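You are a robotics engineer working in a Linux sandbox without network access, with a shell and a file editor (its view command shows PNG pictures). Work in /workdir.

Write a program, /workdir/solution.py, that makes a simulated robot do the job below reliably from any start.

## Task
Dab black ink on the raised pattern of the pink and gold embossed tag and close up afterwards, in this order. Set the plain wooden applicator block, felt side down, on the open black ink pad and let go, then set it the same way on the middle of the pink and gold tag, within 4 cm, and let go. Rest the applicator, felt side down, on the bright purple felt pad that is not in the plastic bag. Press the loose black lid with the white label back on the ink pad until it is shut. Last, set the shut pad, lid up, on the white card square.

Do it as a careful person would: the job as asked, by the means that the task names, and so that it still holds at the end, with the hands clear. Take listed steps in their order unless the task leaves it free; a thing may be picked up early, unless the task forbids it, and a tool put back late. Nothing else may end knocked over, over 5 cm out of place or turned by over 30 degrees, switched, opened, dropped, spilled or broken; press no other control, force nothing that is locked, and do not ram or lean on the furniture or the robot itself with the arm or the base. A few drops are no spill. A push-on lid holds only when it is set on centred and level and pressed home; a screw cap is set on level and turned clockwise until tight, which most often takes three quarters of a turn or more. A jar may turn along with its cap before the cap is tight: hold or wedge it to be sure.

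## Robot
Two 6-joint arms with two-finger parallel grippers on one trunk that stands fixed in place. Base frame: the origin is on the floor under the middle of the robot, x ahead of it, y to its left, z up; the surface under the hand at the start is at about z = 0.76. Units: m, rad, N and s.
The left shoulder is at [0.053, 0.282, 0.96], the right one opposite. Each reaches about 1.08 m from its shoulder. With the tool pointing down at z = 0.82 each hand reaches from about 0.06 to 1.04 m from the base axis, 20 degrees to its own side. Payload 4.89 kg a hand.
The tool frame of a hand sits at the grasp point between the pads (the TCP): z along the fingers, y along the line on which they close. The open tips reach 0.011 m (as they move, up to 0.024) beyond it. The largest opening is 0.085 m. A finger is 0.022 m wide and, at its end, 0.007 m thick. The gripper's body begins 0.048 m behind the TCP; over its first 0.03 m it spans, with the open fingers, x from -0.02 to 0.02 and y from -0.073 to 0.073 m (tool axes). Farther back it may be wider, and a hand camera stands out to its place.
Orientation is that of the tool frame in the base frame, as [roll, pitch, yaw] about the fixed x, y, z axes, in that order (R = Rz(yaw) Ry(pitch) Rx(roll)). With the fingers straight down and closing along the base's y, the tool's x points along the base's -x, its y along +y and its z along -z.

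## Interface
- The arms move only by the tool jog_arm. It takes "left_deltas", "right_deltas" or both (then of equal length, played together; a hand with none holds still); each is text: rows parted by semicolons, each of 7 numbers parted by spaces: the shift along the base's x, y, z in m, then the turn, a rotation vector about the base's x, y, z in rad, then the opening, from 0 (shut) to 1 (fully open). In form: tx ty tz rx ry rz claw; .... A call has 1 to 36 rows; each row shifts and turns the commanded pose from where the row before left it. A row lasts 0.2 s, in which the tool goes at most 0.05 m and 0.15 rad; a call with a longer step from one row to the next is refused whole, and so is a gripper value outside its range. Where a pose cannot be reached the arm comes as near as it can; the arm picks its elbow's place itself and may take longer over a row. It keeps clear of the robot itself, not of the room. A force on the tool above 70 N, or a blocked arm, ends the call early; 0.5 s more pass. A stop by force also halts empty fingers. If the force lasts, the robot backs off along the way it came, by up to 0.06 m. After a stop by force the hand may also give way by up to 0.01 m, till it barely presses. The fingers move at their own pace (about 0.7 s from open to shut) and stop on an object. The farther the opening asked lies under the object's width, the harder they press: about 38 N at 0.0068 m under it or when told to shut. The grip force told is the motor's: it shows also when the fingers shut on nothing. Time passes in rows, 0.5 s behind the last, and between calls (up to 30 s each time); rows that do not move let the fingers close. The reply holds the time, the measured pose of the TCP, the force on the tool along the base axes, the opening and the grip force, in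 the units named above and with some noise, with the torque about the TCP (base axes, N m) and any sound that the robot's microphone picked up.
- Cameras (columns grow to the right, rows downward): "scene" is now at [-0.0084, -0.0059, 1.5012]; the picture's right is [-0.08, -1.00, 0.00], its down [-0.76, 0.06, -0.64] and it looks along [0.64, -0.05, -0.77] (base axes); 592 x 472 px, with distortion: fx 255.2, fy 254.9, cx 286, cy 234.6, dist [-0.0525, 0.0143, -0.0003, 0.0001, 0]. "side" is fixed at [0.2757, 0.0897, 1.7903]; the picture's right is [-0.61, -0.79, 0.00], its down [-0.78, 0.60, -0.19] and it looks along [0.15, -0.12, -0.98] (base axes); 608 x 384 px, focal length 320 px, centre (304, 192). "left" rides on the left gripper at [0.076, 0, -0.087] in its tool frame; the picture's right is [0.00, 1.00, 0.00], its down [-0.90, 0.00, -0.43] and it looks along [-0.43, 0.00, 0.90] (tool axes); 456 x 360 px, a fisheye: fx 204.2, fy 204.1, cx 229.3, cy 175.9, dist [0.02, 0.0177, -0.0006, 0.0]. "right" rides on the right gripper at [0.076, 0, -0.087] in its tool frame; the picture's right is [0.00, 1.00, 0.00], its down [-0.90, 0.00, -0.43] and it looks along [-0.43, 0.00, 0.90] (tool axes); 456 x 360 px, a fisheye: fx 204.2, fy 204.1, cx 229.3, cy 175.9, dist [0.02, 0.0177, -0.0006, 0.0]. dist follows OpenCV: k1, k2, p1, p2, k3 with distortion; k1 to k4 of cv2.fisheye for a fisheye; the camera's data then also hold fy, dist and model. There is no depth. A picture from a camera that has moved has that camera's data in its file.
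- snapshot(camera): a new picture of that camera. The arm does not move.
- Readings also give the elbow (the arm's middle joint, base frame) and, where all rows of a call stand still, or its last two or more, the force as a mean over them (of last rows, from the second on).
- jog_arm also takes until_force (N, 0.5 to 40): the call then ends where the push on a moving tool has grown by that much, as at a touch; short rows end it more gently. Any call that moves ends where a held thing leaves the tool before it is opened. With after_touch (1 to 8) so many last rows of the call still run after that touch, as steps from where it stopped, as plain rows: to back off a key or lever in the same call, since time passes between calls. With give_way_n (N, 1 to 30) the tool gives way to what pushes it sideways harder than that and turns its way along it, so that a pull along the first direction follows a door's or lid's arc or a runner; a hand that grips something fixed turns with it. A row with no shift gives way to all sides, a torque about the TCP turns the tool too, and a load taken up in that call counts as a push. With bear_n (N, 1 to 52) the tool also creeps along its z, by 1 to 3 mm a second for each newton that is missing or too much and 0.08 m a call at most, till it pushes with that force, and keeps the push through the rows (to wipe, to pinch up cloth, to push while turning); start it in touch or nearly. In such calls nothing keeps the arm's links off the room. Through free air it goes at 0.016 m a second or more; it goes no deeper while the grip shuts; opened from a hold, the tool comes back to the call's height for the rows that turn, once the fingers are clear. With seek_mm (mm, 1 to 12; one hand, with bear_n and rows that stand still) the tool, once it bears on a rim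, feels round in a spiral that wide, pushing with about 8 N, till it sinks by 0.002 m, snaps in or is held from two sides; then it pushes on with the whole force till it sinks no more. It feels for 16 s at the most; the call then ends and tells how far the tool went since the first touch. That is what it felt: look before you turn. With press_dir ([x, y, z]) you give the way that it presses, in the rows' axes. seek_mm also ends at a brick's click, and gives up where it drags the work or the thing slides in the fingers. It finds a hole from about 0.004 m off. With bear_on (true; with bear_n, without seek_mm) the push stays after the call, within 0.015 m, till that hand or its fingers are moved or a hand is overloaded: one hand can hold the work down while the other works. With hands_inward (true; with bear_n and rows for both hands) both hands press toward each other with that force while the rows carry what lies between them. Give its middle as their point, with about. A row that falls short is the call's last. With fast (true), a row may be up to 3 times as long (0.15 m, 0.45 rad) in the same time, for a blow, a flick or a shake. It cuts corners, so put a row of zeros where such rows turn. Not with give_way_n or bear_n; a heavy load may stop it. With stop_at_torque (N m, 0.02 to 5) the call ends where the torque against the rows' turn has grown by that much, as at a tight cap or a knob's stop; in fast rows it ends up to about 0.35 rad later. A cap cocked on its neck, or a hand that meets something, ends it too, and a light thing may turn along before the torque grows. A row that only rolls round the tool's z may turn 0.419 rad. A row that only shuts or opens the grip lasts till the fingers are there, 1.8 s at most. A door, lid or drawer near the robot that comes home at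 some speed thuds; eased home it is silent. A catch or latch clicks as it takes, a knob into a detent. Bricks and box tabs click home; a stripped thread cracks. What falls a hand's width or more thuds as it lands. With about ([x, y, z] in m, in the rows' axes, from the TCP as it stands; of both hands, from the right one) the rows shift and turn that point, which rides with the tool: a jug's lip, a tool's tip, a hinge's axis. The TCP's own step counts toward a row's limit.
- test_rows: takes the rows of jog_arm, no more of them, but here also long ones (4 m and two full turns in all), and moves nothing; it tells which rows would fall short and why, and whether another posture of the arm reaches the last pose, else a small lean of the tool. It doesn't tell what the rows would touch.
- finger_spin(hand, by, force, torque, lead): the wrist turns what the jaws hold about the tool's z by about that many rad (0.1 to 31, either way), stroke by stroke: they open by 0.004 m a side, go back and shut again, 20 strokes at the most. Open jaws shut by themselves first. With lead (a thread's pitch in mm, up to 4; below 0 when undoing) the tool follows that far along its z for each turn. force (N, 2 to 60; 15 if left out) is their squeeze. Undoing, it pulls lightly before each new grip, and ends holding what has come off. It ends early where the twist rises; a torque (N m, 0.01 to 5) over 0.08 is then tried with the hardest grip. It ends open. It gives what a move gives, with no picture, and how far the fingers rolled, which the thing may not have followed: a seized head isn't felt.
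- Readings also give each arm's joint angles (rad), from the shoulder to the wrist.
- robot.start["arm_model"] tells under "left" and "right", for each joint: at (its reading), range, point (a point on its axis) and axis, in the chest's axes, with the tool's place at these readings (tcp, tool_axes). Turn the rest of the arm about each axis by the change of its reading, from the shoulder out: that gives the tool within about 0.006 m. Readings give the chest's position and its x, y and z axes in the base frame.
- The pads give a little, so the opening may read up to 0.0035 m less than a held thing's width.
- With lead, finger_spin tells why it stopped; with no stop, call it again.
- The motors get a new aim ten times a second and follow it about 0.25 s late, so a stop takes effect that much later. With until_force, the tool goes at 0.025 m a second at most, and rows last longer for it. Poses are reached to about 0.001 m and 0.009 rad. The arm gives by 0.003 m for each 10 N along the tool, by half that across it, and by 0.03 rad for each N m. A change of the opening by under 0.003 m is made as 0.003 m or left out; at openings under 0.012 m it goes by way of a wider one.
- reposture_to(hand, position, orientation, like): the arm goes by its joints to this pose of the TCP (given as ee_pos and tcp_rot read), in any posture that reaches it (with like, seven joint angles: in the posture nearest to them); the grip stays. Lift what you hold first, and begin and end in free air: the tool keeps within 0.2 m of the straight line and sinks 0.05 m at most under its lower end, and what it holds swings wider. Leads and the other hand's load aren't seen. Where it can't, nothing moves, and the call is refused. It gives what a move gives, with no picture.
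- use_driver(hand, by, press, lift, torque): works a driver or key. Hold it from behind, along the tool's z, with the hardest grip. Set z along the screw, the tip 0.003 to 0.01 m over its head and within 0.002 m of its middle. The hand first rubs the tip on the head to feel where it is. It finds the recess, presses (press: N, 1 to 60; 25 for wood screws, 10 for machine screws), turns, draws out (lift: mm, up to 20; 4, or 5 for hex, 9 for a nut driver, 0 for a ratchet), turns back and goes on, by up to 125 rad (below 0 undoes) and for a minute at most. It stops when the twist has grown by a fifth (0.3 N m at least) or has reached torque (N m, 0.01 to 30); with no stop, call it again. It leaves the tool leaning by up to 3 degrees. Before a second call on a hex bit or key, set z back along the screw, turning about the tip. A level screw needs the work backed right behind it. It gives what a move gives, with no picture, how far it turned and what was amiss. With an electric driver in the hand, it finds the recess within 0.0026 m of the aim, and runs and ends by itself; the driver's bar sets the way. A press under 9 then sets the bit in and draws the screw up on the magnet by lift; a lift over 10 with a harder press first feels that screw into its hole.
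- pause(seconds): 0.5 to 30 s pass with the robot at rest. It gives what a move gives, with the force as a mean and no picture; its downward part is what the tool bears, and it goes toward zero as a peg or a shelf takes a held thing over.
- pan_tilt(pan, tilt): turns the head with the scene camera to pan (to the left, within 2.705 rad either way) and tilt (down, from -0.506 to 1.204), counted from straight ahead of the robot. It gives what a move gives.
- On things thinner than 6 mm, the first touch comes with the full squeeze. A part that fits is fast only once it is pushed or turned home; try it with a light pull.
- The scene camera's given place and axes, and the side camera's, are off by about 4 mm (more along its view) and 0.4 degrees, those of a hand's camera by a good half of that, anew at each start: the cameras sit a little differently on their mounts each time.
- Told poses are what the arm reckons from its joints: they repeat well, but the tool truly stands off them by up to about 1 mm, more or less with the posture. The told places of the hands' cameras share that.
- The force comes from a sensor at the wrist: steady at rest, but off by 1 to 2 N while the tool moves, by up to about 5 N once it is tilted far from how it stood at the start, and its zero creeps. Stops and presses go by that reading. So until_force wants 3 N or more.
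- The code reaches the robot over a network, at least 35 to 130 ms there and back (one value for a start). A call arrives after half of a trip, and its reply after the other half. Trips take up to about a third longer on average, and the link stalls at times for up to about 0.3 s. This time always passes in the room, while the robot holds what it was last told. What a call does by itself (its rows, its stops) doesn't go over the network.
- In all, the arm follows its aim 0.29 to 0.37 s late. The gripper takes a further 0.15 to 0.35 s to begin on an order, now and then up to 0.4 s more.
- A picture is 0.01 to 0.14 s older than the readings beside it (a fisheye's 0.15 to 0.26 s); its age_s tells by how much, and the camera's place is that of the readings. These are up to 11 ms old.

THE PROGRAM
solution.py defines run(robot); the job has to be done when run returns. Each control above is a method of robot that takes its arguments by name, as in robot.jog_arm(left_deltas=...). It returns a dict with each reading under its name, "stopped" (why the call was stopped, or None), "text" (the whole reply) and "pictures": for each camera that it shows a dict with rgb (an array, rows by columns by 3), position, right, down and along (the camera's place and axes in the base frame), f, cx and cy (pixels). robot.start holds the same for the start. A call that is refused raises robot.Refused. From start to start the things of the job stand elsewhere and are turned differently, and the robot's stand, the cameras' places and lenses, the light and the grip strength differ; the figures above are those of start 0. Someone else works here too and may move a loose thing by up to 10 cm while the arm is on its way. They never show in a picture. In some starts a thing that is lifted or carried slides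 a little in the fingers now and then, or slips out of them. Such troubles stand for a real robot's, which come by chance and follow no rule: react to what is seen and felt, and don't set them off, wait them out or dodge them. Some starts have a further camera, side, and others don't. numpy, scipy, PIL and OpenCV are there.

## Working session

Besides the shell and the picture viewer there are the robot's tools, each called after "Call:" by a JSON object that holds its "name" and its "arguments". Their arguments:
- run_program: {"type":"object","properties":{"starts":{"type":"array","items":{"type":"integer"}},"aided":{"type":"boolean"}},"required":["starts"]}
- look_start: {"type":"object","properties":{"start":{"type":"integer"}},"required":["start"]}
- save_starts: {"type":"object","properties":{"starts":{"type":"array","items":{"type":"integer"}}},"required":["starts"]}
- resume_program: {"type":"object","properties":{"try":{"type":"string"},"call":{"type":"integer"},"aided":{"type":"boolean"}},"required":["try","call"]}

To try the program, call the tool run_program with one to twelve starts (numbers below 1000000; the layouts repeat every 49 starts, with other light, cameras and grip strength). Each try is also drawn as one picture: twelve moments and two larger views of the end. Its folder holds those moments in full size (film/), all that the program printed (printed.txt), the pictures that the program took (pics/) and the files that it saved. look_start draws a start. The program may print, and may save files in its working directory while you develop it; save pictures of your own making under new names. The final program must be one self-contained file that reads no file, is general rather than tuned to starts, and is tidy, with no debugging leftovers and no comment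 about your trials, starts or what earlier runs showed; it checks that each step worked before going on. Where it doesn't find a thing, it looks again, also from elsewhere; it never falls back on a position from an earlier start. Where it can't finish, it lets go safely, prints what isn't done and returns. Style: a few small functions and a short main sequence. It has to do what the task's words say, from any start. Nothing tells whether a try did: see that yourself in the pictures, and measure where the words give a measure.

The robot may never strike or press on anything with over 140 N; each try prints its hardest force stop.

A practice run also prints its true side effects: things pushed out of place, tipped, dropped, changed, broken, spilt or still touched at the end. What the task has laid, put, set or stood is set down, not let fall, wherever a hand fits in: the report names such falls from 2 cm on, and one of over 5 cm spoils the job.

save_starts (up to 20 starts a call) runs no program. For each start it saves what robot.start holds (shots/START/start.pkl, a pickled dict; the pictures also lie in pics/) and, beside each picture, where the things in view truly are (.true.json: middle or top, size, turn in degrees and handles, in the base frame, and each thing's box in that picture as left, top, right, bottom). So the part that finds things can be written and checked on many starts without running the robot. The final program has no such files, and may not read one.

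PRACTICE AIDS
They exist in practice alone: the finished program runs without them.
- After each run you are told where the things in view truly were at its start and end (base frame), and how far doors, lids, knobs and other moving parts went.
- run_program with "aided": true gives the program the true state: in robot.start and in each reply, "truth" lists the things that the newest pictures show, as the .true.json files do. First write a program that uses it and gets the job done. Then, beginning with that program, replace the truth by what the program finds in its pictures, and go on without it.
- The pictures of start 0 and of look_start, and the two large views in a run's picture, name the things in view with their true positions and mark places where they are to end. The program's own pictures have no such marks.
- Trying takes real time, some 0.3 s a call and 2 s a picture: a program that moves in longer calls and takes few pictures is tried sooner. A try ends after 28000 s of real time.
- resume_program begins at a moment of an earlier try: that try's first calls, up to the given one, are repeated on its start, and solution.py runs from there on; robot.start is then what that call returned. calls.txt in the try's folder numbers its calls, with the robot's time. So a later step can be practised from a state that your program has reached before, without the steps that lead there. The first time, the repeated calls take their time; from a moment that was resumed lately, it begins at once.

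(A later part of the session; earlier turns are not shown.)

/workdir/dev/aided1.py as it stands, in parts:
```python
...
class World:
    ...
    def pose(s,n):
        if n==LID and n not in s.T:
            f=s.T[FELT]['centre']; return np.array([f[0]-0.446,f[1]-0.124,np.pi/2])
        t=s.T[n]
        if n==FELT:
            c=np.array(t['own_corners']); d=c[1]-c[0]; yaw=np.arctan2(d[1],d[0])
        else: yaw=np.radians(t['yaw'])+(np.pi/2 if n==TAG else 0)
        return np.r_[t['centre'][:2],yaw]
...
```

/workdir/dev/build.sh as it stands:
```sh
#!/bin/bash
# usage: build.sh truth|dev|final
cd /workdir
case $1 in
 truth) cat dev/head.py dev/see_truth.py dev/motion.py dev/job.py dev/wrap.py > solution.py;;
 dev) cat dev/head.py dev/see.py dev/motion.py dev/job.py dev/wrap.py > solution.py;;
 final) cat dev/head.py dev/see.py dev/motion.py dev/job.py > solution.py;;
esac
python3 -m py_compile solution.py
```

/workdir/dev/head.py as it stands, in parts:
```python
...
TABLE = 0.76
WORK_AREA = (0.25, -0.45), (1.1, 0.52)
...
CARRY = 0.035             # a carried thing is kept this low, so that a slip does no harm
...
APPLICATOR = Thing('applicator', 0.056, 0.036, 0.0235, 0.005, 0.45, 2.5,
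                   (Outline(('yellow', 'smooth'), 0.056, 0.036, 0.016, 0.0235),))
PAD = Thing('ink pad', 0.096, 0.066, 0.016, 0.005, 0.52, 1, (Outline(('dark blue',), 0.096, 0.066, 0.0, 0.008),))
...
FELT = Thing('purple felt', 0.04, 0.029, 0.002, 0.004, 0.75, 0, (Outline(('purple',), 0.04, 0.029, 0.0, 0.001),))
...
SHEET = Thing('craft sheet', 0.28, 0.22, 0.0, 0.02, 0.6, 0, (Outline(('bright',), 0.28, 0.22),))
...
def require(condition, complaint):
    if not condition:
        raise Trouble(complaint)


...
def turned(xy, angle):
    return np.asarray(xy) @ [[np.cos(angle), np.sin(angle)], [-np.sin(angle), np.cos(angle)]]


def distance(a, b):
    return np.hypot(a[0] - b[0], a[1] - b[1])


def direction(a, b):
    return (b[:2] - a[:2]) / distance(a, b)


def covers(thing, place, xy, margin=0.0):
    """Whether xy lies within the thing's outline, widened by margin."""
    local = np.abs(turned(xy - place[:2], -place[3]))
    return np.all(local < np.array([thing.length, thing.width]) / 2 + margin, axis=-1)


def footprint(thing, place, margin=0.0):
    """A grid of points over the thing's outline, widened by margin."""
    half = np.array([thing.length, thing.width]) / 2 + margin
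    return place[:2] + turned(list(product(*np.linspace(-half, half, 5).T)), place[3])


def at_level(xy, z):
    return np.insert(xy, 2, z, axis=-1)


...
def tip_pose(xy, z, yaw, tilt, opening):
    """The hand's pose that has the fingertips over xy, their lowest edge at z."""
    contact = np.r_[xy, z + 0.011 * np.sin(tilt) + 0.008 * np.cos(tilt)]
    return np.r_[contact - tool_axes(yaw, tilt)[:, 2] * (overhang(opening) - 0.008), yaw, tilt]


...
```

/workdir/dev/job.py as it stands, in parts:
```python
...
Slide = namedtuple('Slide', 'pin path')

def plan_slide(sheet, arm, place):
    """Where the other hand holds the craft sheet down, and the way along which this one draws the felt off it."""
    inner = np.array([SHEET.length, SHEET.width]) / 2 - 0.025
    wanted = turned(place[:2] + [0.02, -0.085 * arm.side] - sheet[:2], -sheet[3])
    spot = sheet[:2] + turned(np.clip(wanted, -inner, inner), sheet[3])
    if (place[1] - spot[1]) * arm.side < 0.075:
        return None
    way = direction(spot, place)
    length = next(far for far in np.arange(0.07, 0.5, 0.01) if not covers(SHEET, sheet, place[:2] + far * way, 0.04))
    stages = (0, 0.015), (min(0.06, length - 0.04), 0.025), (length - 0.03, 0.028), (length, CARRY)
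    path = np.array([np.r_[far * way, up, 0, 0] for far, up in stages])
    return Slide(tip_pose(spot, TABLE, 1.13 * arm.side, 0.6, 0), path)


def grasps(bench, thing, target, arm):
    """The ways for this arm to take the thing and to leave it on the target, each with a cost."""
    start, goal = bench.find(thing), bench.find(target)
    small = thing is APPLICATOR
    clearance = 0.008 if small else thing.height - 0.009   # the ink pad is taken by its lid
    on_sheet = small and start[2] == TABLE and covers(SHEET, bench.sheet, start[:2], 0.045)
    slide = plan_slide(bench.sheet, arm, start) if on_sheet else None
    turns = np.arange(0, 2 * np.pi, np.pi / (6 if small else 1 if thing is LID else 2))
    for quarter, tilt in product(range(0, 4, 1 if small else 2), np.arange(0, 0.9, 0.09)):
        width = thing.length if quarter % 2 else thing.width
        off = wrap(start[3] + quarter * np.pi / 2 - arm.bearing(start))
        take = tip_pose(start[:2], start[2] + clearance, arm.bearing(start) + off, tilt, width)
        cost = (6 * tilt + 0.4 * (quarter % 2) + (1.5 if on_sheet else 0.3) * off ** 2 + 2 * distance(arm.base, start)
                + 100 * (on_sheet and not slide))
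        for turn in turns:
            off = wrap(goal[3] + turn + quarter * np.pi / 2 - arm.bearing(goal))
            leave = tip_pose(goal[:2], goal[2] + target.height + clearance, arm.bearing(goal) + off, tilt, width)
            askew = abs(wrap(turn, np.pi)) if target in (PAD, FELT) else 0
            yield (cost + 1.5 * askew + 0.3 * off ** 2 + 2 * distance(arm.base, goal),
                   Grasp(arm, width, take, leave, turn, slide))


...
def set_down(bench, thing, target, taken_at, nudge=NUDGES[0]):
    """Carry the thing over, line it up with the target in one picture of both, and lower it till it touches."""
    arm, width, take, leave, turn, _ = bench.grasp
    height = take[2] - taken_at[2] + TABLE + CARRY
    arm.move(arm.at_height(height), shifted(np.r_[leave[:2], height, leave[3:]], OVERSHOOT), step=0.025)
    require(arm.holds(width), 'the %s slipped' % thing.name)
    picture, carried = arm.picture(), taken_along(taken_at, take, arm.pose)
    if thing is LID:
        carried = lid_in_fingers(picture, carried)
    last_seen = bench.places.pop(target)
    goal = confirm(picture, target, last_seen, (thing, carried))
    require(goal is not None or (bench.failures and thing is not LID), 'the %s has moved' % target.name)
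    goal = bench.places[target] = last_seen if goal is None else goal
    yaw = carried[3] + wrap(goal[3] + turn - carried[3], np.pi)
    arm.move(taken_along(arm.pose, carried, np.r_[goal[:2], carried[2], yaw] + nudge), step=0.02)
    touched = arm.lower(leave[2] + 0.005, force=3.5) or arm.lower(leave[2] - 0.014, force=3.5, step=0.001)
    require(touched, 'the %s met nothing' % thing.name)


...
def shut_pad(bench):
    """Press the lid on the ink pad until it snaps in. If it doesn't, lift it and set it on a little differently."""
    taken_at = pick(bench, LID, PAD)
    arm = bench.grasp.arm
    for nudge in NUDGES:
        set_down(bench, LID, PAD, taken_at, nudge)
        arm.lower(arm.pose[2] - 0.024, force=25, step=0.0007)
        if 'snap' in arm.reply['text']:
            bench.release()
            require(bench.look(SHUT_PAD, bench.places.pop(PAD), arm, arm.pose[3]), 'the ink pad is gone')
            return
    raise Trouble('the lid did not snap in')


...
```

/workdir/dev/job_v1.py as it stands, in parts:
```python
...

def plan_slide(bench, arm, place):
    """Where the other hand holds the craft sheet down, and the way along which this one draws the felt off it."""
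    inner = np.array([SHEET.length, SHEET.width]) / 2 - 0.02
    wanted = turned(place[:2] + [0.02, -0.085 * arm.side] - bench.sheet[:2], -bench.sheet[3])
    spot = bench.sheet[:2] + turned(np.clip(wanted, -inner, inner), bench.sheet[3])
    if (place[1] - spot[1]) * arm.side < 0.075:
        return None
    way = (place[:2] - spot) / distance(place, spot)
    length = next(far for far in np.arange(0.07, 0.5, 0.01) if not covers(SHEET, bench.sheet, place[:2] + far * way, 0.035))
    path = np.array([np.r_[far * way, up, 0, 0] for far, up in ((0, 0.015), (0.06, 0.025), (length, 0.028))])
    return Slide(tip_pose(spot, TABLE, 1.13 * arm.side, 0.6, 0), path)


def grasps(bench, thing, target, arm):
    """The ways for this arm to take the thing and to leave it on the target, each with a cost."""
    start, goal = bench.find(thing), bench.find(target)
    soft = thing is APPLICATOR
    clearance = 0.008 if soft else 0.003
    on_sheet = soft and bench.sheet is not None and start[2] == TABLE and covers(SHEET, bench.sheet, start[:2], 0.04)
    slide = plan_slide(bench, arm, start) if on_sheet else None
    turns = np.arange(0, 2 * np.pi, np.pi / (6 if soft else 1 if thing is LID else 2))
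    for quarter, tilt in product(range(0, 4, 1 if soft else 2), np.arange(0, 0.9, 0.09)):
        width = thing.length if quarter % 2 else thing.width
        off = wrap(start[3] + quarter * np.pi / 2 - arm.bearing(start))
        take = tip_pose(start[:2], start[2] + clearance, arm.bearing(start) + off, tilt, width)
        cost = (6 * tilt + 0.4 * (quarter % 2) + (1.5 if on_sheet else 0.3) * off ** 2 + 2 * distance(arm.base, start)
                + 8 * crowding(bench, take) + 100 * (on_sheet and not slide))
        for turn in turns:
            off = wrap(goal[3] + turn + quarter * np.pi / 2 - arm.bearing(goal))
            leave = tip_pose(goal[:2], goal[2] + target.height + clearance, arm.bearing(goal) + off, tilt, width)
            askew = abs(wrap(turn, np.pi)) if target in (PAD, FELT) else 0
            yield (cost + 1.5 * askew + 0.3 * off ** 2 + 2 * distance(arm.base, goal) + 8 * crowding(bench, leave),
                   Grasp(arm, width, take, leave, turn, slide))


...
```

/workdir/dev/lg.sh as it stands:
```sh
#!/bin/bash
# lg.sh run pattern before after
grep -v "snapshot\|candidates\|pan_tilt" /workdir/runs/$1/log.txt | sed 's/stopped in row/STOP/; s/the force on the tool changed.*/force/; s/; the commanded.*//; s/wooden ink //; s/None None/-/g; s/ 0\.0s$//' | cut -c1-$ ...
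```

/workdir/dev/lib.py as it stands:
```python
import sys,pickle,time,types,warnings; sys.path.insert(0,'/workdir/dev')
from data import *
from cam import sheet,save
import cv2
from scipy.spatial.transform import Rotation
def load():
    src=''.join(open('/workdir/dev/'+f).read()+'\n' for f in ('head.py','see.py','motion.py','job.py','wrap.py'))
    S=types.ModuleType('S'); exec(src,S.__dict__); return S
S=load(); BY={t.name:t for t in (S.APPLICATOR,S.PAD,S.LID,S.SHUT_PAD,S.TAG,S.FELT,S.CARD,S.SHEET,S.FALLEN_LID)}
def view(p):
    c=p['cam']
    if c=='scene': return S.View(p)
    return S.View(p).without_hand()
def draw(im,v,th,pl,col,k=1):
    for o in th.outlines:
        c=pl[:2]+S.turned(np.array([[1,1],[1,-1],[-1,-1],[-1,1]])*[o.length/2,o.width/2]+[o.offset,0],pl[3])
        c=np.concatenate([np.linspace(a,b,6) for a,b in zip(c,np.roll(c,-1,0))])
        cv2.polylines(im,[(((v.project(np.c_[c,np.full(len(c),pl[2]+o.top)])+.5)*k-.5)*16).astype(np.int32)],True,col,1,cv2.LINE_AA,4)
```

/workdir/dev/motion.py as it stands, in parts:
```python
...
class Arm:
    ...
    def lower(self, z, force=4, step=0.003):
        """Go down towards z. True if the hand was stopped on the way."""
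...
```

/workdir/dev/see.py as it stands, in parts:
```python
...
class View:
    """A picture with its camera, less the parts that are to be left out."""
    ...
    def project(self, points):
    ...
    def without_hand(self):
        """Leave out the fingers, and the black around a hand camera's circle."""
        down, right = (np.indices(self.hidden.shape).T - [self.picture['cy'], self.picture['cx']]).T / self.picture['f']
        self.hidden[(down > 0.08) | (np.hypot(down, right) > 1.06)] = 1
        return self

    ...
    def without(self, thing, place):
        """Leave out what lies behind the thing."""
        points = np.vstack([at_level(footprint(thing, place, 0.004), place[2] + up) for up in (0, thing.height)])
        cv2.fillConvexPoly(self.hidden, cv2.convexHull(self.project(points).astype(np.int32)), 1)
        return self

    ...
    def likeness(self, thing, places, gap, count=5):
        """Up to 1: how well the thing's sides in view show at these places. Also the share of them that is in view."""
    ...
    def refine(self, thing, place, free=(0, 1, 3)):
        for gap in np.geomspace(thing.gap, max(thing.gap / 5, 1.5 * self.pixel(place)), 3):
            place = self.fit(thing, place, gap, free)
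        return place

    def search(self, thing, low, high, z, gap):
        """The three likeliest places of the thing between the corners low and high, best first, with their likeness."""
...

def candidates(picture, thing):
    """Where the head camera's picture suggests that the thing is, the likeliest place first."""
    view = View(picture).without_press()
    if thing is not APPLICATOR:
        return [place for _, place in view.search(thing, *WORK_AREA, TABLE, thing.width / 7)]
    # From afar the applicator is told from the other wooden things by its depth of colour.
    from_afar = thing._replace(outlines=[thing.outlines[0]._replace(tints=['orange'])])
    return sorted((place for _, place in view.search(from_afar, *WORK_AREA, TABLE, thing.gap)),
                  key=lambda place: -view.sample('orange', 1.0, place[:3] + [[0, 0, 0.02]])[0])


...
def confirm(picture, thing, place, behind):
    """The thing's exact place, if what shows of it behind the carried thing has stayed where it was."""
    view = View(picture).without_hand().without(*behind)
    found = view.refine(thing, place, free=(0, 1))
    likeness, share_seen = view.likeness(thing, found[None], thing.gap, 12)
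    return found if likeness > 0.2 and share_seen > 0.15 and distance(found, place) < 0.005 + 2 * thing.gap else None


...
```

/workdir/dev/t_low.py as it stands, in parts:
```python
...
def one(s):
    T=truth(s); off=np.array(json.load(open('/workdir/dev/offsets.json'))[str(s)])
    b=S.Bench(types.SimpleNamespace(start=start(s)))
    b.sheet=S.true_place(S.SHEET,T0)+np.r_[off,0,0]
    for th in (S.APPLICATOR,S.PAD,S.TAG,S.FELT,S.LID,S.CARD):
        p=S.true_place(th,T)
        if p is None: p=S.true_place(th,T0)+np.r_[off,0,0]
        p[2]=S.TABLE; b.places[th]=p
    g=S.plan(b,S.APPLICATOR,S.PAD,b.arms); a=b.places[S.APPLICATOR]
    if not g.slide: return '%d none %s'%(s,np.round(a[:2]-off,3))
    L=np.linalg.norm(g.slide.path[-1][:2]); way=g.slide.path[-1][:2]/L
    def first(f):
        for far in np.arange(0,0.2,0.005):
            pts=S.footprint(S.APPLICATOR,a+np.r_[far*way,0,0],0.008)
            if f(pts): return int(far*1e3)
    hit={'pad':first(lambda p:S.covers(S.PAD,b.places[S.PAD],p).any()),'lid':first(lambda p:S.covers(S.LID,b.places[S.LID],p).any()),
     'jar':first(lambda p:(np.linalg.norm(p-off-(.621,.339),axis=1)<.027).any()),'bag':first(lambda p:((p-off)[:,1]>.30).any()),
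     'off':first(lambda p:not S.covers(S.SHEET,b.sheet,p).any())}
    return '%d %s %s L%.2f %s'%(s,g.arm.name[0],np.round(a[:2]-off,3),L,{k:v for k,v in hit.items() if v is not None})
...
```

```bash
cd /workdir/runs; cat */log.txt 2>/dev/null | grep -o "the commanded.*" | sed 's/[0-9.-]\+/N/g' | sort | uniq -c | sort -rn | head; cat */log.txt 2>/dev/null | grep -i "reach\|short\|near as" | sed 's/^.*\] [0-9.]* //; s/[0-9.-]\+/N/g' | cut -c1-200 | sort | uniq -c | sort -rn | head; cd ../dev; ./lg.sh 045_start231 "fell short" 7 3
```

```text
    253 the commanded pose now lies on the row's lin
    209 the commanded pose now lies on the row's li
     35 the commanded pose is now the measured one
     31 the commanded pose now lies on the row's line
     22 the commanded pose now li']
     13 the commanded pose now l']
      7 the commanded pose now ']
      2 PRINT lid onto ink pad: the left hand fell short
      1 left hand out of reach, approached as far as the arm can: row N (row N: joint N at its end (N is at the shoulder); short by N
      1 PRINT lid onto ink pad: the right hand fell short
      1 PRINT applicator onto ink pad: the left hand fell short
      1 PRINT Could not shut the ink pad: the left hand fell short
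      1 N ['right hand out of reach, approached as far as the arm can: row N (row N: joint N at its end (N is at the sho']
78 l 5 3.5 t 194.1 [0.6349, -0.1775, 0.8013] [-80.6  -0.3] [-0.9, 0.1, 0.0] 0.066
   MOVED ink pad lid [0.636, -0.179, 0.796] -81.0 -> [0.635, -0.179, 0.783] -81.0 1 None
79 l 20 3.5 t 196.9 [0.635, -0.1777, 0.7945] [-80.6  -0. ] [0.0, 0.1, 1.1] 0.066 STOP 11 (left hand): force
   MOVED ink pad lid [0.635, -0.179, 0.783] -81.0 -> [0.636, -0.179, 0.776] -81.0 1 None
80 l 35 25 t 204.6 [0.6361, -0.1786, 0.7837] [-80.6   0.3] [-2.1, 1.6, 24.3] 0.066 heard: snap
81 l 1  t 206.8 [0.6361, -0.1786, 0.7839] [-80.6   0.3] [0.2, -0.1, 0.6] 0.08
82 l 2  t 208.0 [0.6355, -0.1777, 0.8102] [-80.6  -0.1] [-0.5, 0.2, 0.2] 0.08
PRINT Could not shut the ink pad: the left hand fell short
83 l 23  t 213.4 [0.3592, 0.5202, 0.9994] [-0.1 -0.1] [0.0, -0.5, 0.9] 0.08
86 l 23  t 220.5 [0.6226, -0.2124, 0.8801] [-46.6  -0.2] [0.6, -0.4, 0.7] 0.0853
   recognise fallen lid [0.6355, -0.1884, 0.76, 1.7378] true [0.637, -0.18, 0.768, -1.414] err 8.6 mm 0.6 deg 0.5s
```

```bash
cd /workdir/runs; grep -l "approached as far" */log.txt; for f in $(grep -l "approached as far" */log.txt); do grep -B1 -A3 "approached as far" $f | cut -c1-330; done; grep -h "commanded pose is now the measured" */log.txt | sed 's/^.*\] [0-9.]* //; s/[0-9.-]\+/N/g' | cut -c1-150 | sort | uniq -c; grep -h " 35 25 " 04[3-5]*/log.txt | sed 's/the force on the tool changed//; s/; the commanded.*//' | cut -c1-170
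```

```text
013_start9/log.txt
021_start87/log.txt
  l 2 {} -> 15.0 [0.7973, 0.2197, 0.7866] [-65.   34.5] [-1.9, 0.3, 6.0] 0.0 29.1 []
  r 23 {} -> 20.0 [0.7832, 0.1233, 0.8832] [-54.2  34.9] [1.3, -0.2, 1.2] 0.0533 0.1 ['right hand out of reach, approached as far as the arm can: row 21 (row 21: joint 3 at its end (1 is at the sho']
  OFF [ 0.79601369  0.14439251  0.81317468 -0.97738438  0.63      ] [ 0.7832      0.1233      0.8832     -0.94553748  0.609     ]
  r 3 {} -> 21.4 [0.7828, 0.1226, 0.863] [-54.2  34.9] [1.4, 0.1, 1.4] 0.0533 0.1 []
  OFF [ 0.79601369  0.14439251  0.79317468 -0.97738438  0.63      ] [ 0.7828      0.1226      0.863      -0.94553748  0.609     ]
   PLAN applicator ink pad left 0.036 [0.932 0.109 0.792 0.785 0.09 ] [ 0.611 -0.077  0.808 -1.047  0.09 ] 3.14 None 0.1s
13 l 12  t 37.0 [0.9302, 0.1095, 0.8795] [41.2  5.2] [-0.4, -0.1, -0.2] 0.0504 left hand out of reach, approached as far as the arm can: row 10 (row 10: joint 3 at its end (1 is at the shoulder); short by 0.00
PRINT applicator onto ink pad: the left hand fell short
14 l 23  t 42.5 [0.3592, 0.5201, 0.9998] [0.2 0.2] [0.0, 0.1, 0.6] 0.0504
15 pan_tilt {'pan': -0.0, 'tilt': 0.85}
      1 CASE trouble stopped in row N (right hand): the held thing left the tool; the commanded pose is now the measured one
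      1 PRINT Could not rest the applicator on the purple felt: stopped in row N (left hand): the held thing left the tool; the commanded pose is now the meas
      2 PRINT Could not set the applicator on the ink pad: stopped in row N (left hand): the held thing left the tool; the commanded pose is now the measured 
      1 PRINT Could not set the ink pad on the card: stopped in row N (left hand): the held thing left the tool; the commanded pose is now the measured one
      1 PRINT Could not set the ink pad on the card: stopped in row N (right hand): the held thing left the tool; the commanded pose is now the measured one
      1 PRINT Could not shut the ink pad: stopped in row N (left hand): the held thing left the tool; the commanded pose is now the measured one
      5 PRINT Could not shut the ink pad: stopped in row N (right hand): the held thing left the tool; the commanded pose is now the measured one
      2 PRINT applicator onto purple felt: stopped in row N (left hand): the held thing left the tool; the commanded pose is now the measured one
      1 PRINT lid onto ink pad: stopped in row N (left hand): the held thing left the tool; the commanded pose is now the measured one
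      2 PRINT shut ink pad onto card: stopped in row N (right hand): the held thing left the tool; the commanded pose is now the measured one
      8 stopped in row N (left hand): the held thing left the tool; the commanded pose is now the measured one
     10 stopped in row N (right hand): the held thing left the tool; the commanded pose is now the measured one
83 r 35 25 t 224.6 [0.6217, -0.235, 0.7884] [66.3  0.2] [0.7, -0.1, 1.8] 0.066 heard: snap stopped in row 20 (right hand):  by as much as was asked
80 r 35 25 t 198.3 [0.6384, -0.2342, 0.7839] [93.   0.2] [0.3, 0.3, 1.9] 0.0659 heard: snap stopped in row 27 (right hand):  by as much as was asked
72 r 35 25 t 170.6 [0.6313, -0.2564, 0.7927] [-61.4  -0.2] [-0.2, 0.0, 2.2] 0.0659 heard: snap stopped in row 19 (right hand):  by as much as was asked
97 r 35 25 t 238.5 [0.6433, 0.0127, 0.7832] [14.8  0.4] [-0.1, -0.2, 1.9] 0.066 heard: snap stopped in row 30 (right hand):  by as much as was asked
82 r 35 25 t 222.2 [0.5967, -0.0679, 0.789] [25.   0.2] [-0.3, 0.3, 3.6] 0.0661 heard: snap stopped in row 21 (right hand):  by as much as was asked
81 r 35 25 t 199.9 [0.5621, -0.0024, 0.7891] [85.2  0.6] [0.2, 0.5, 1.1] 0.066 heard: snap stopped in row 23 (right hand):  by as much as was asked
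81 r 35 25 t 212.8 [0.6129, -0.1677, 0.7879] [-5.7  0.2] [-0.5, -0.1, 1.3] 0.066 heard: snap stopped in row 21 (right hand):  by as much as was asked
80 l 35 25 t 204.6 [0.6361, -0.1786, 0.7837] [-80.6   0.3] [-2.1, 1.6, 24.3] 0.066 heard: snap
111 r 35 25 t 316.6 [0.5716, -0.2206, 0.7836] [8.4 0.1] [1.4, 0.2, 3.7] 0.066 stopped in row 27 (right hand):  by as much as was asked
117 r 35 25 t 332.4 [0.5723, -0.22, 0.7778] [8.3 0.1] [0.8, 0.0, 0.0] 0.066 heard: snap stopped in row 28 (right hand):  by as much as was asked
80 l 35 25 t 206.5 [0.7121, -0.0974, 0.7837] [-87.9   0.2] [0.6, 0.6, 1.6] 0.0661 heard: snap stopped in row 32 (left hand):  by as much as was asked
```

```bash
cd /workdir/dev; cp job.py job_v2.py; python3 - <<'E'
s=open('job.py').read()
old=s[s.index("def plan_slide"):s.index("def grasps")]
new='''def plan_slide(bench, arm, place):
    """Where the other hand holds the craft sheet down, and the way along which this one draws the felt off it."""
    sheet, inner = bench.sheet, np.array([SHEET.length, SHEET.width]) / 2 - 0.025
    wanted = turned(place[:2] + [0.02, -0.085 * arm.side] - sheet[:2], -sheet[3])
    spot = sheet[:2] + turned(np.clip(wanted, -inner, inner), sheet[3])
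    if (place[1] - spot[1]) * arm.side < 0.075:
        return None
    way = direction(spot, place)
    for skim in np.linspace(0, 0.08, 17):   # it stays low unless it has left the sheet or would meet the ink pad
        outline = footprint(APPLICATOR, place) + skim * way
        if not covers(SHEET, sheet, outline, 0.005).any() or covers(PAD, bench.last_seen[PAD], outline, 0.008).any():
            break
    stages = (0, 0.008), (skim, 0.008), (skim + 0.005, 0.028), (skim + 0.04, CARRY)
    path = np.array([np.r_[far * way, up, 0, 0] for far, up in stages])
    return Slide(tip_pose(spot, TABLE, 1.13 * arm.side, 0.6, 0), path)


'''
s=s.replace(old,new)
s=s.replace("slide = plan_slide(bench.sheet, arm, start) if on_sheet","slide = plan_slide(bench, arm, start) if on_sheet")
s=s.replace("""    touched = arm.lower(leave[2] + 0.005, force=3.5) or arm.lower(leave[2] - 0.014, force=3.5, step=0.001)
    require(touched, 'the %s met nothing' % thing.name)
""","""    if not arm.lower(leave[2] + 0.001, force=3.5, step=0.002) and target is not FELT:   # the felt is not pressed
        arm.lower(leave[2] - 0.014, force=3.5, step=0.001)
""")
s=s.replace("arm.lower(arm.pose[2] - 0.024, force=25, step=0.0007)","arm.lower(arm.pose[2] - 0.03, force=25, step=0.00085)")
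open('job.py','w').write(s)
E
diff job_v2.py job.py; sed -i 's/^    L=np.linalg.norm(g.slide.path\[-1\]\[:2\])/    L=np.linalg.norm(g.slide.path[1][:2])+1e-9/; s/way=g.slide.path\[-1\]\[:2\]\/L/way=g.slide.path[-1][:2]\/np.linalg.norm(g.slide.path[-1][:2])/; s/        p\[2\]=S.TABLE; b.places\[th\]=p/        p[2]=S.TABLE; b.places[th]=b.last_seen[th]=p/; s/L%.2f/L%.3f/' t_low.py; python3 t_low.py | grep -v none; ./lg.sh 045_start232 "has moved" 12 2
```

```text
109c109
< def plan_slide(sheet, arm, place):
---
> def plan_slide(bench, arm, place):
111c111
<     inner = np.array([SHEET.length, SHEET.width]) / 2 - 0.025
---
>     sheet, inner = bench.sheet, np.array([SHEET.length, SHEET.width]) / 2 - 0.025
117,118c117,121
<     length = next(far for far in np.arange(0.07, 0.5, 0.01) if not covers(SHEET, sheet, place[:2] + far * way, 0.04))
<     stages = (0, 0.015), (min(0.06, length - 0.04), 0.025), (length - 0.03, 0.028), (length, CARRY)
---
>     for skim in np.linspace(0, 0.08, 17):   # it stays low unless it has left the sheet or would meet the ink pad
>         outline = footprint(APPLICATOR, place) + skim * way
>         if not covers(SHEET, sheet, outline, 0.005).any() or covers(PAD, bench.last_seen[PAD], outline, 0.008).any():
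>             break
>     stages = (0, 0.008), (skim, 0.008), (skim + 0.005, 0.028), (skim + 0.04, CARRY)
129c132
<     slide = plan_slide(bench.sheet, arm, start) if on_sheet else None
---
>     slide = plan_slide(bench, arm, start) if on_sheet else None
207,208c210,211
<     touched = arm.lower(leave[2] + 0.005, force=3.5) or arm.lower(leave[2] - 0.014, force=3.5, step=0.001)
<     require(touched, 'the %s met nothing' % thing.name)
---
>     if not arm.lower(leave[2] + 0.001, force=3.5, step=0.002) and target is not FELT:   # the felt is not pressed
>         arm.lower(leave[2] - 0.014, force=3.5, step=0.001)
238c241
<         arm.lower(arm.pose[2] - 0.024, force=25, step=0.0007)
---
>         arm.lower(arm.pose[2] - 0.03, force=25, step=0.00085)
0 r [0.812 0.012] L0.020 {'off': 20}
2 l [0.702 0.139] L0.080 {'jar': 160, 'bag': 125, 'off': 140}
3 l [0.672 0.247] L0.025 {'jar': 40, 'bag': 15, 'off': 30}
5 l [0.59 0.15] L0.080 {'bag': 120, 'off': 120}
6 l [0.637 0.183] L0.080 {'jar': 105, 'bag': 90, 'off': 85}
7 r [0.588 0.003] L0.030 {'pad': 135, 'off': 35}
8 r [0.674 0.025] L0.050 {'pad': 145, 'off': 60}
9 l [0.751 0.137] L0.080 {'bag': 125, 'off': 150}
11 r [0.552 0.091] L0.065 {'off': 65}
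12 r [0.712 0.058] L0.080 {'off': 90}
13 r [0.694 0.057] L0.080 {'pad': 175, 'off': 90}
15 r [0.535 0.073] L0.000 {'lid': 120, 'off': 5}
16 r [0.636 0.058] L0.080 {'pad': 185, 'off': 95}
19 l [0.735 0.15 ] L0.080 {'bag': 110, 'off': 135}
20 r [0.82  0.023] L0.040 {'off': 45}
21 r [ 0.722 -0.009] L0.010 {'off': 15}
22 l [0.666 0.245] L0.030 {'jar': 40, 'bag': 15, 'off': 35}
23 r [0.529 0.088] L0.010 {'lid': 70, 'off': 25}
24 r [0.647 0.042] L0.075 {'pad': 140, 'off': 80}
25 r [0.8   0.018] L0.035 {'off': 45}
27 r [0.785 0.003] L0.010 {'off': 15}
28 r [0.711 0.106] L0.080 {'off': 140}
29 l [0.624 0.192] L0.080 {'jar': 85, 'bag': 70, 'off': 85}
31 l [0.72  0.128] L0.080 {'jar': 190, 'bag': 135, 'off': 155}
32 l [0.643 0.144] L0.080 {'jar': 145, 'bag': 130, 'off': 120}
33 r [0.611 0.082] L0.055 {'pad': 55, 'off': 120}
34 l [0.641 0.156] L0.080 {'jar': 135, 'bag': 115, 'off': 110}
35 r [0.701 0.02 ] L0.035 {'pad': 190, 'off': 40}
36 r [0.739 0.101] L0.080 {'off': 130}
37 l [0.761 0.142] L0.080 {'bag': 125, 'off': 140}
40 r [0.697 0.036] L0.065 {'off': 70}
41 r [0.79  0.053] L0.065 {'off': 70}
42 l [0.753 0.129] L0.080 {'bag': 145, 'off': 145}
44 r [0.774 0.074] L0.080 {'off': 105}
45 l [0.644 0.257] L0.015 {'jar': 20, 'bag': 0, 'off': 20}
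46 l [0.716 0.195] L0.070 {'jar': 130, 'bag': 80, 'off': 75}
47 r [0.714 0.094] L0.080 {'off': 120}
48 l [0.643 0.198] L0.075 {'jar': 80, 'bag': 65, 'off': 80}
   MOVED applicator [0.792, 0.1, 0.788] 157.0 -> [0.785, 0.065, 0.794] 157.0 0 None
   MOVED stained craft sheet [0.752, 0.123, 0.766] None -> [0.751, 0.123, 0.76] - 0.763
20 r 36  t 64.0 [0.7748, 0.0271, 0.8141] [67.2 -0. ] [-0.4, 0.9, -1.0] 0.0559
   MOVED applicator [0.785, 0.065, 0.794] 157.0 -> [0.776, 0.031, 0.799] 157.0 0 None
21 r 36  t 72.0 [0.7665, -0.0063, 0.8174] [67.2 -0. ] [0.6, 0.4, -0.5] 0.0559
   MOVED applicator [0.776, 0.031, 0.799] 157.0 -> [0.768, -0.003, 0.802] 157.0 0 None
22 r 25  t 77.7 [0.761, -0.0304, 0.8223] [67.2 -0. ] [-0.2, -0.6, -0.8] 0.0559
   MOVED applicator [0.768, -0.003, 0.802] 157.0 -> [0.763, -0.027, 0.807] 157.0 0 None
23 l 23  t 83.1 [0.36, 0.5197, 0.9999] [-0.2 -0. ] [-0.6, -0.6, 0.0] 0.0
24 r 12  t 86.2 [0.5692, -0.2003, 0.8224] [98.4  0.2] [0.2, -0.3, -1.0] 0.0559
   MOVED applicator [0.763, -0.027, 0.807] 157.0 -> [0.569, -0.196, 0.807] -172.0 0 None
   confirm ink pad None true [0.575, -0.221, 0.76, -3.002]  0.1s
PRINT Could not set the applicator on the ink pad: the ink pad has moved
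26 r 16  t 90.3 [0.7904, 0.096, 0.8227] [67.2 -0.1] [0.6, -1.2, -0.1] 0.0559
   MOVED applicator [0.568, -0.196, 0.807] -172.0 -> [0.792, 0.1, 0.808] 157.0 0 None
```

```bash
cd /workdir/dev; cat show.py | head -30; cat > t_c232.py <<'E'
import sys,types,pickle,numpy as np,cv2
src=''.join(open('/workdir/dev/'+f).read() for f in ('head.py','see.py'))
S=types.ModuleType('S'); exec(src,S.__dict__)
R=pickle.load(open('/workdir/runs/045_start232/record.pkl','rb'))
ims=[]
for r in R:
    if r['fn']=='confirm' and r['thing']=='ink pad':
        b=({t.name:t for t in (S.APPLICATOR,S.LID)}[r['kw']['behind'][0]],r['kw']['behind'][1])
        v=S.View(r['pic']).without_hand().without(*b); p=r['args'][0]
        f=v.refine(S.PAD,p,free=(0,1)); print(r['pic']['n'],np.round(p,4),np.round(f,4),v.likeness(S.PAD,f[None],S.PAD.gap,12),r['true'])
        im=r['pic']['rgb'].copy(); im[v.hidden>0]=im[v.hidden>0]//2+[60,0,0]
        im=cv2.resize(im,None,fx=1.5,fy=1.5)
        for q,c in ((p,(0,255,0)),(f,(255,255,0))):
            for x in v.project(S.at_level(S.footprint(S.PAD,q),0.764)): cv2.circle(im,tuple((x*1.5).astype(int).tolist()),2,c,-1)
        ims.append(im)
cv2.imwrite('v.png',np.hstack(ims[:2])[...,::-1])
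E
python3 t_c232.py
```

```text
from lib import *
np.set_printoptions(suppress=True,linewidth=160,precision=2)
warnings.simplefilter('ignore')
ims=[]
for a in sys.argv[2:]:
    run,n=a.split(':')[:2]; R=next(runs(run))[1]; r=next(r for r in R if r['pic']['n']==int(n)); p=r['pic']; th=BY[(a.split(':')+[sys.argv[1]])[2]]
    v=view(p); t=S.true_place(th,p['truth']); near=np.array(r['args'][0][:2]) if r['fn']!='candidates' else None
    k=2 if near is not None else 1.5
    im=cv2.resize(p['rgb'],None,fx=k,fy=k,interpolation=cv2.INTER_CUBIC)
    F=v.search(th,near-.12,near+.12,t[2] if S.distance(t,near)<.1 else .76,th.gap) if near is not None else [(0,q) for q in S.candidates(p,th)]
    for i,(sc,pl) in enumerate(F):
        draw(im,v,th,pl,[(255,0,0),(255,160,0),(0,160,255)][i],k)
        if i==0: print(a,round(sc,2),round(S.distance(pl,t)*1e3),np.nanmean(np.tanh(v.steps(th,pl[None],th.gap,12))[0],axis=1),'mot',round(v.mottling(th,pl),2))
    ims.append(cv2.resize(im[:500] if near is not None else im[100:600],(900,500)))
save('a.png',sheet(ims,2))
25 [ 0.573  -0.2242  0.76    0.1443] [ 0.5787 -0.2231  0.76    0.1443] (array([0.09936694]), array([0.6875])) [ 0.575      -0.221       0.76       -3.00196631]
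53 [ 0.573  -0.2243  0.76    0.1422] [ 0.5785 -0.222   0.76    0.1422] (array([0.10341607]), array([0.6875])) [ 0.575      -0.221       0.76       -3.00196631]
107 [ 0.5719 -0.2239  0.76    0.1463] [ 0.5718 -0.2242  0.76    0.1463] (array([0.9101487]), array([0.375])) [ 0.575      -0.221       0.76       -3.00196631]
113 [ 0.5718 -0.2242  0.76    0.1463] [ 0.5718 -0.223   0.76    0.1463] (array([0.9062004]), array([0.375])) [ 0.575      -0.22        0.76       -3.00196631]
```

View /workdir/dev/v.png

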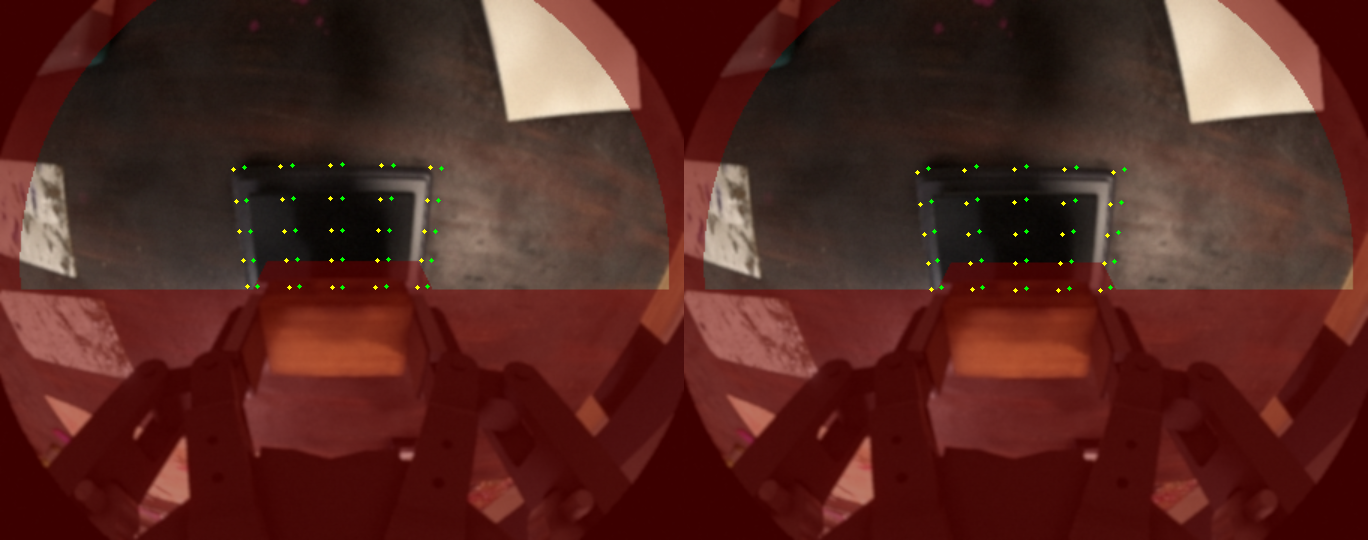

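```bash
cd /workdir/dev; cat > t_c2.py <<'E'
import sys,types,pickle,numpy as np,cv2,glob,warnings
warnings.simplefilter('ignore')
from multiprocessing import Pool
src=''.join(open('/workdir/dev/'+f).read() for f in ('head.py','see.py'))
S=types.ModuleType('S'); exec(src,S.__dict__)
BY={t.name:t for t in (S.APPLICATOR,S.LID,S.SHUT_PAD,S.PAD,S.TAG,S.FELT,S.CARD)}
def var(t): return S.PAD._replace(outlines=(S.PAD.outlines[0]._replace(tints=t),))
V={'db':var(('dark blue',)),'b':var(('blue',))}
def one(f):
    out=[]
    try: R=pickle.load(open(f,'rb'))
    except Exception: return out
    for r in R:
        if r['fn']=='confirm' and r['thing']=='ink pad' and r.get('kw',{}).get('behind'):
            b=(BY[r['kw']['behind'][0]],r['kw']['behind'][1]); p=r['args'][0]
            if r['true'] is not None and S.distance(p,r['true'])>0.012: continue
            v=S.View(r['pic']).without_hand().without(*b); row=[f.split('/')[-2],r['pic']['n'],b[0].name]
            for k,th in V.items():
                q=v.refine(th,p,free=(0,1)); l,s=v.likeness(th,q[None],th.gap,12)
                fl=[]
                for a in range(8):
                    pp=p+np.r_[S.turned([0.05,0],a*np.pi/4),0,0]; qq=v.refine(th,pp,free=(0,1)); ll,ss=v.likeness(th,qq[None],th.gap,12)
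                    if ss>0.15 and S.distance(qq,pp)<0.015: fl.append(float(ll[0]))
                row+=[round(float(l[0]),2),round(S.distance(q,p)*1e3,1),round(max(fl,default=-1),2)]
            out.append(row)
    return out
with Pool(8) as P: rows=sum(P.map(one,sorted(glob.glob('/workdir/runs/*/record.pkl'))),[])
print(len(rows))
for r in sorted(rows,key=lambda r:r[3])[:12]: print(r)
print()
for r in sorted(rows,key=lambda r:r[6])[:8]: print(r)
for i in (5,8): print('false',np.percentile([r[i] for r in rows],[50,90,99,100]))
for i in (4,7): print('shift',np.percentile([r[i] for r in rows],[50,90,99,100]))
E
timeout 550 python3 t_c2.py
```

```text
119
['045_start232', 25, 'applicator', 0.1, np.float64(5.8), 0.26, 0.79, np.float64(5.8), 0.26]
['045_start232', 53, 'applicator', 0.1, np.float64(5.9), 0.22, 0.79, np.float64(6.0), 0.22]
['021_start75', 15, 'applicator', 0.24, np.float64(3.1), 0.24, 0.6, np.float64(3.0), 0.12]
['024_start173', 16, 'applicator', 0.24, np.float64(4.8), 0.24, 0.57, np.float64(4.8), 0.18]
['024_start177', 17, 'applicator', 0.26, np.float64(7.6), 0.16, 0.26, np.float64(7.6), 0.21]
['021_start128', 17, 'applicator', 0.48, np.float64(2.0), 0.24, 0.47, np.float64(2.0), 0.26]
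['020_start58', 45, 'applicator', 0.53, np.float64(0.5), 0.11, 0.55, np.float64(0.5), 0.11]
['042_start212', 24, 'applicator', 0.53, np.float64(4.7), 0.2, 0.81, np.float64(4.9), 0.2]
['045_start226', 18, 'applicator', 0.65, np.float64(1.2), 0.19, 0.65, np.float64(1.2), 0.24]
['024_start185', 17, 'applicator', 0.68, np.float64(4.1), 0.1, 0.7, np.float64(4.1), 0.08]
['021_start88', 17, 'applicator', 0.71, np.float64(1.3), 0.1, 0.71, np.float64(1.3), 0.1]
['021_start90', 24, 'applicator', 0.78, np.float64(2.5), 0.08, 0.78, np.float64(2.5), 0.08]

['024_start177', 17, 'applicator', 0.26, np.float64(7.6), 0.16, 0.26, np.float64(7.6), 0.21]
['021_start128', 17, 'applicator', 0.48, np.float64(2.0), 0.24, 0.47, np.float64(2.0), 0.26]
['020_start58', 45, 'applicator', 0.53, np.float64(0.5), 0.11, 0.55, np.float64(0.5), 0.11]
['024_start173', 16, 'applicator', 0.24, np.float64(4.8), 0.24, 0.57, np.float64(4.8), 0.18]
['021_start75', 15, 'applicator', 0.24, np.float64(3.1), 0.24, 0.6, np.float64(3.0), 0.12]
['045_start226', 18, 'applicator', 0.65, np.float64(1.2), 0.19, 0.65, np.float64(1.2), 0.24]
['024_start185', 17, 'applicator', 0.68, np.float64(4.1), 0.1, 0.7, np.float64(4.1), 0.08]
['021_start88', 17, 'applicator', 0.71, np.float64(1.3), 0.1, 0.71, np.float64(1.3), 0.1]
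false [0.16   0.294  0.5238 0.65  ]
false [0.16   0.282  0.4482 0.54  ]
shift [1.9   4.02  7.294 8.8  ]
shift [1.9   4.16  7.312 8.8  ]
```

```bash
cd /workdir/dev; python3 - <<'E'
s=open('see.py').read()
s=s.replace('''def candidates(picture, thing):''','''def by_tint(thing, tint):
    return thing._replace(outlines=[outline._replace(tints=[tint]) for outline in thing.outlines])


def candidates(picture, thing):''')
s=s.replace('''    from_afar = thing._replace(outlines=[thing.outlines[0]._replace(tints=['orange'])])
    return sorted((place for _, place in view.search(from_afar, *WORK_AREA, TABLE, thing.gap)),''','''    return sorted((place for _, place in view.search(by_tint(thing, 'orange'), *WORK_AREA, TABLE, thing.gap)),''')
s=s.replace('''    view = View(picture).without_hand().without(*behind)
''','''    view = View(picture).without_hand().without(*behind)
    if thing is PAD:   # from so close, its rim may glare
        thing = by_tint(thing, 'blue')
''')
open('see.py','w').write(s)
E
./build.sh dev; awk 'length>120' head.py see.py motion.py job.py | wc -l
```

```text
0
```

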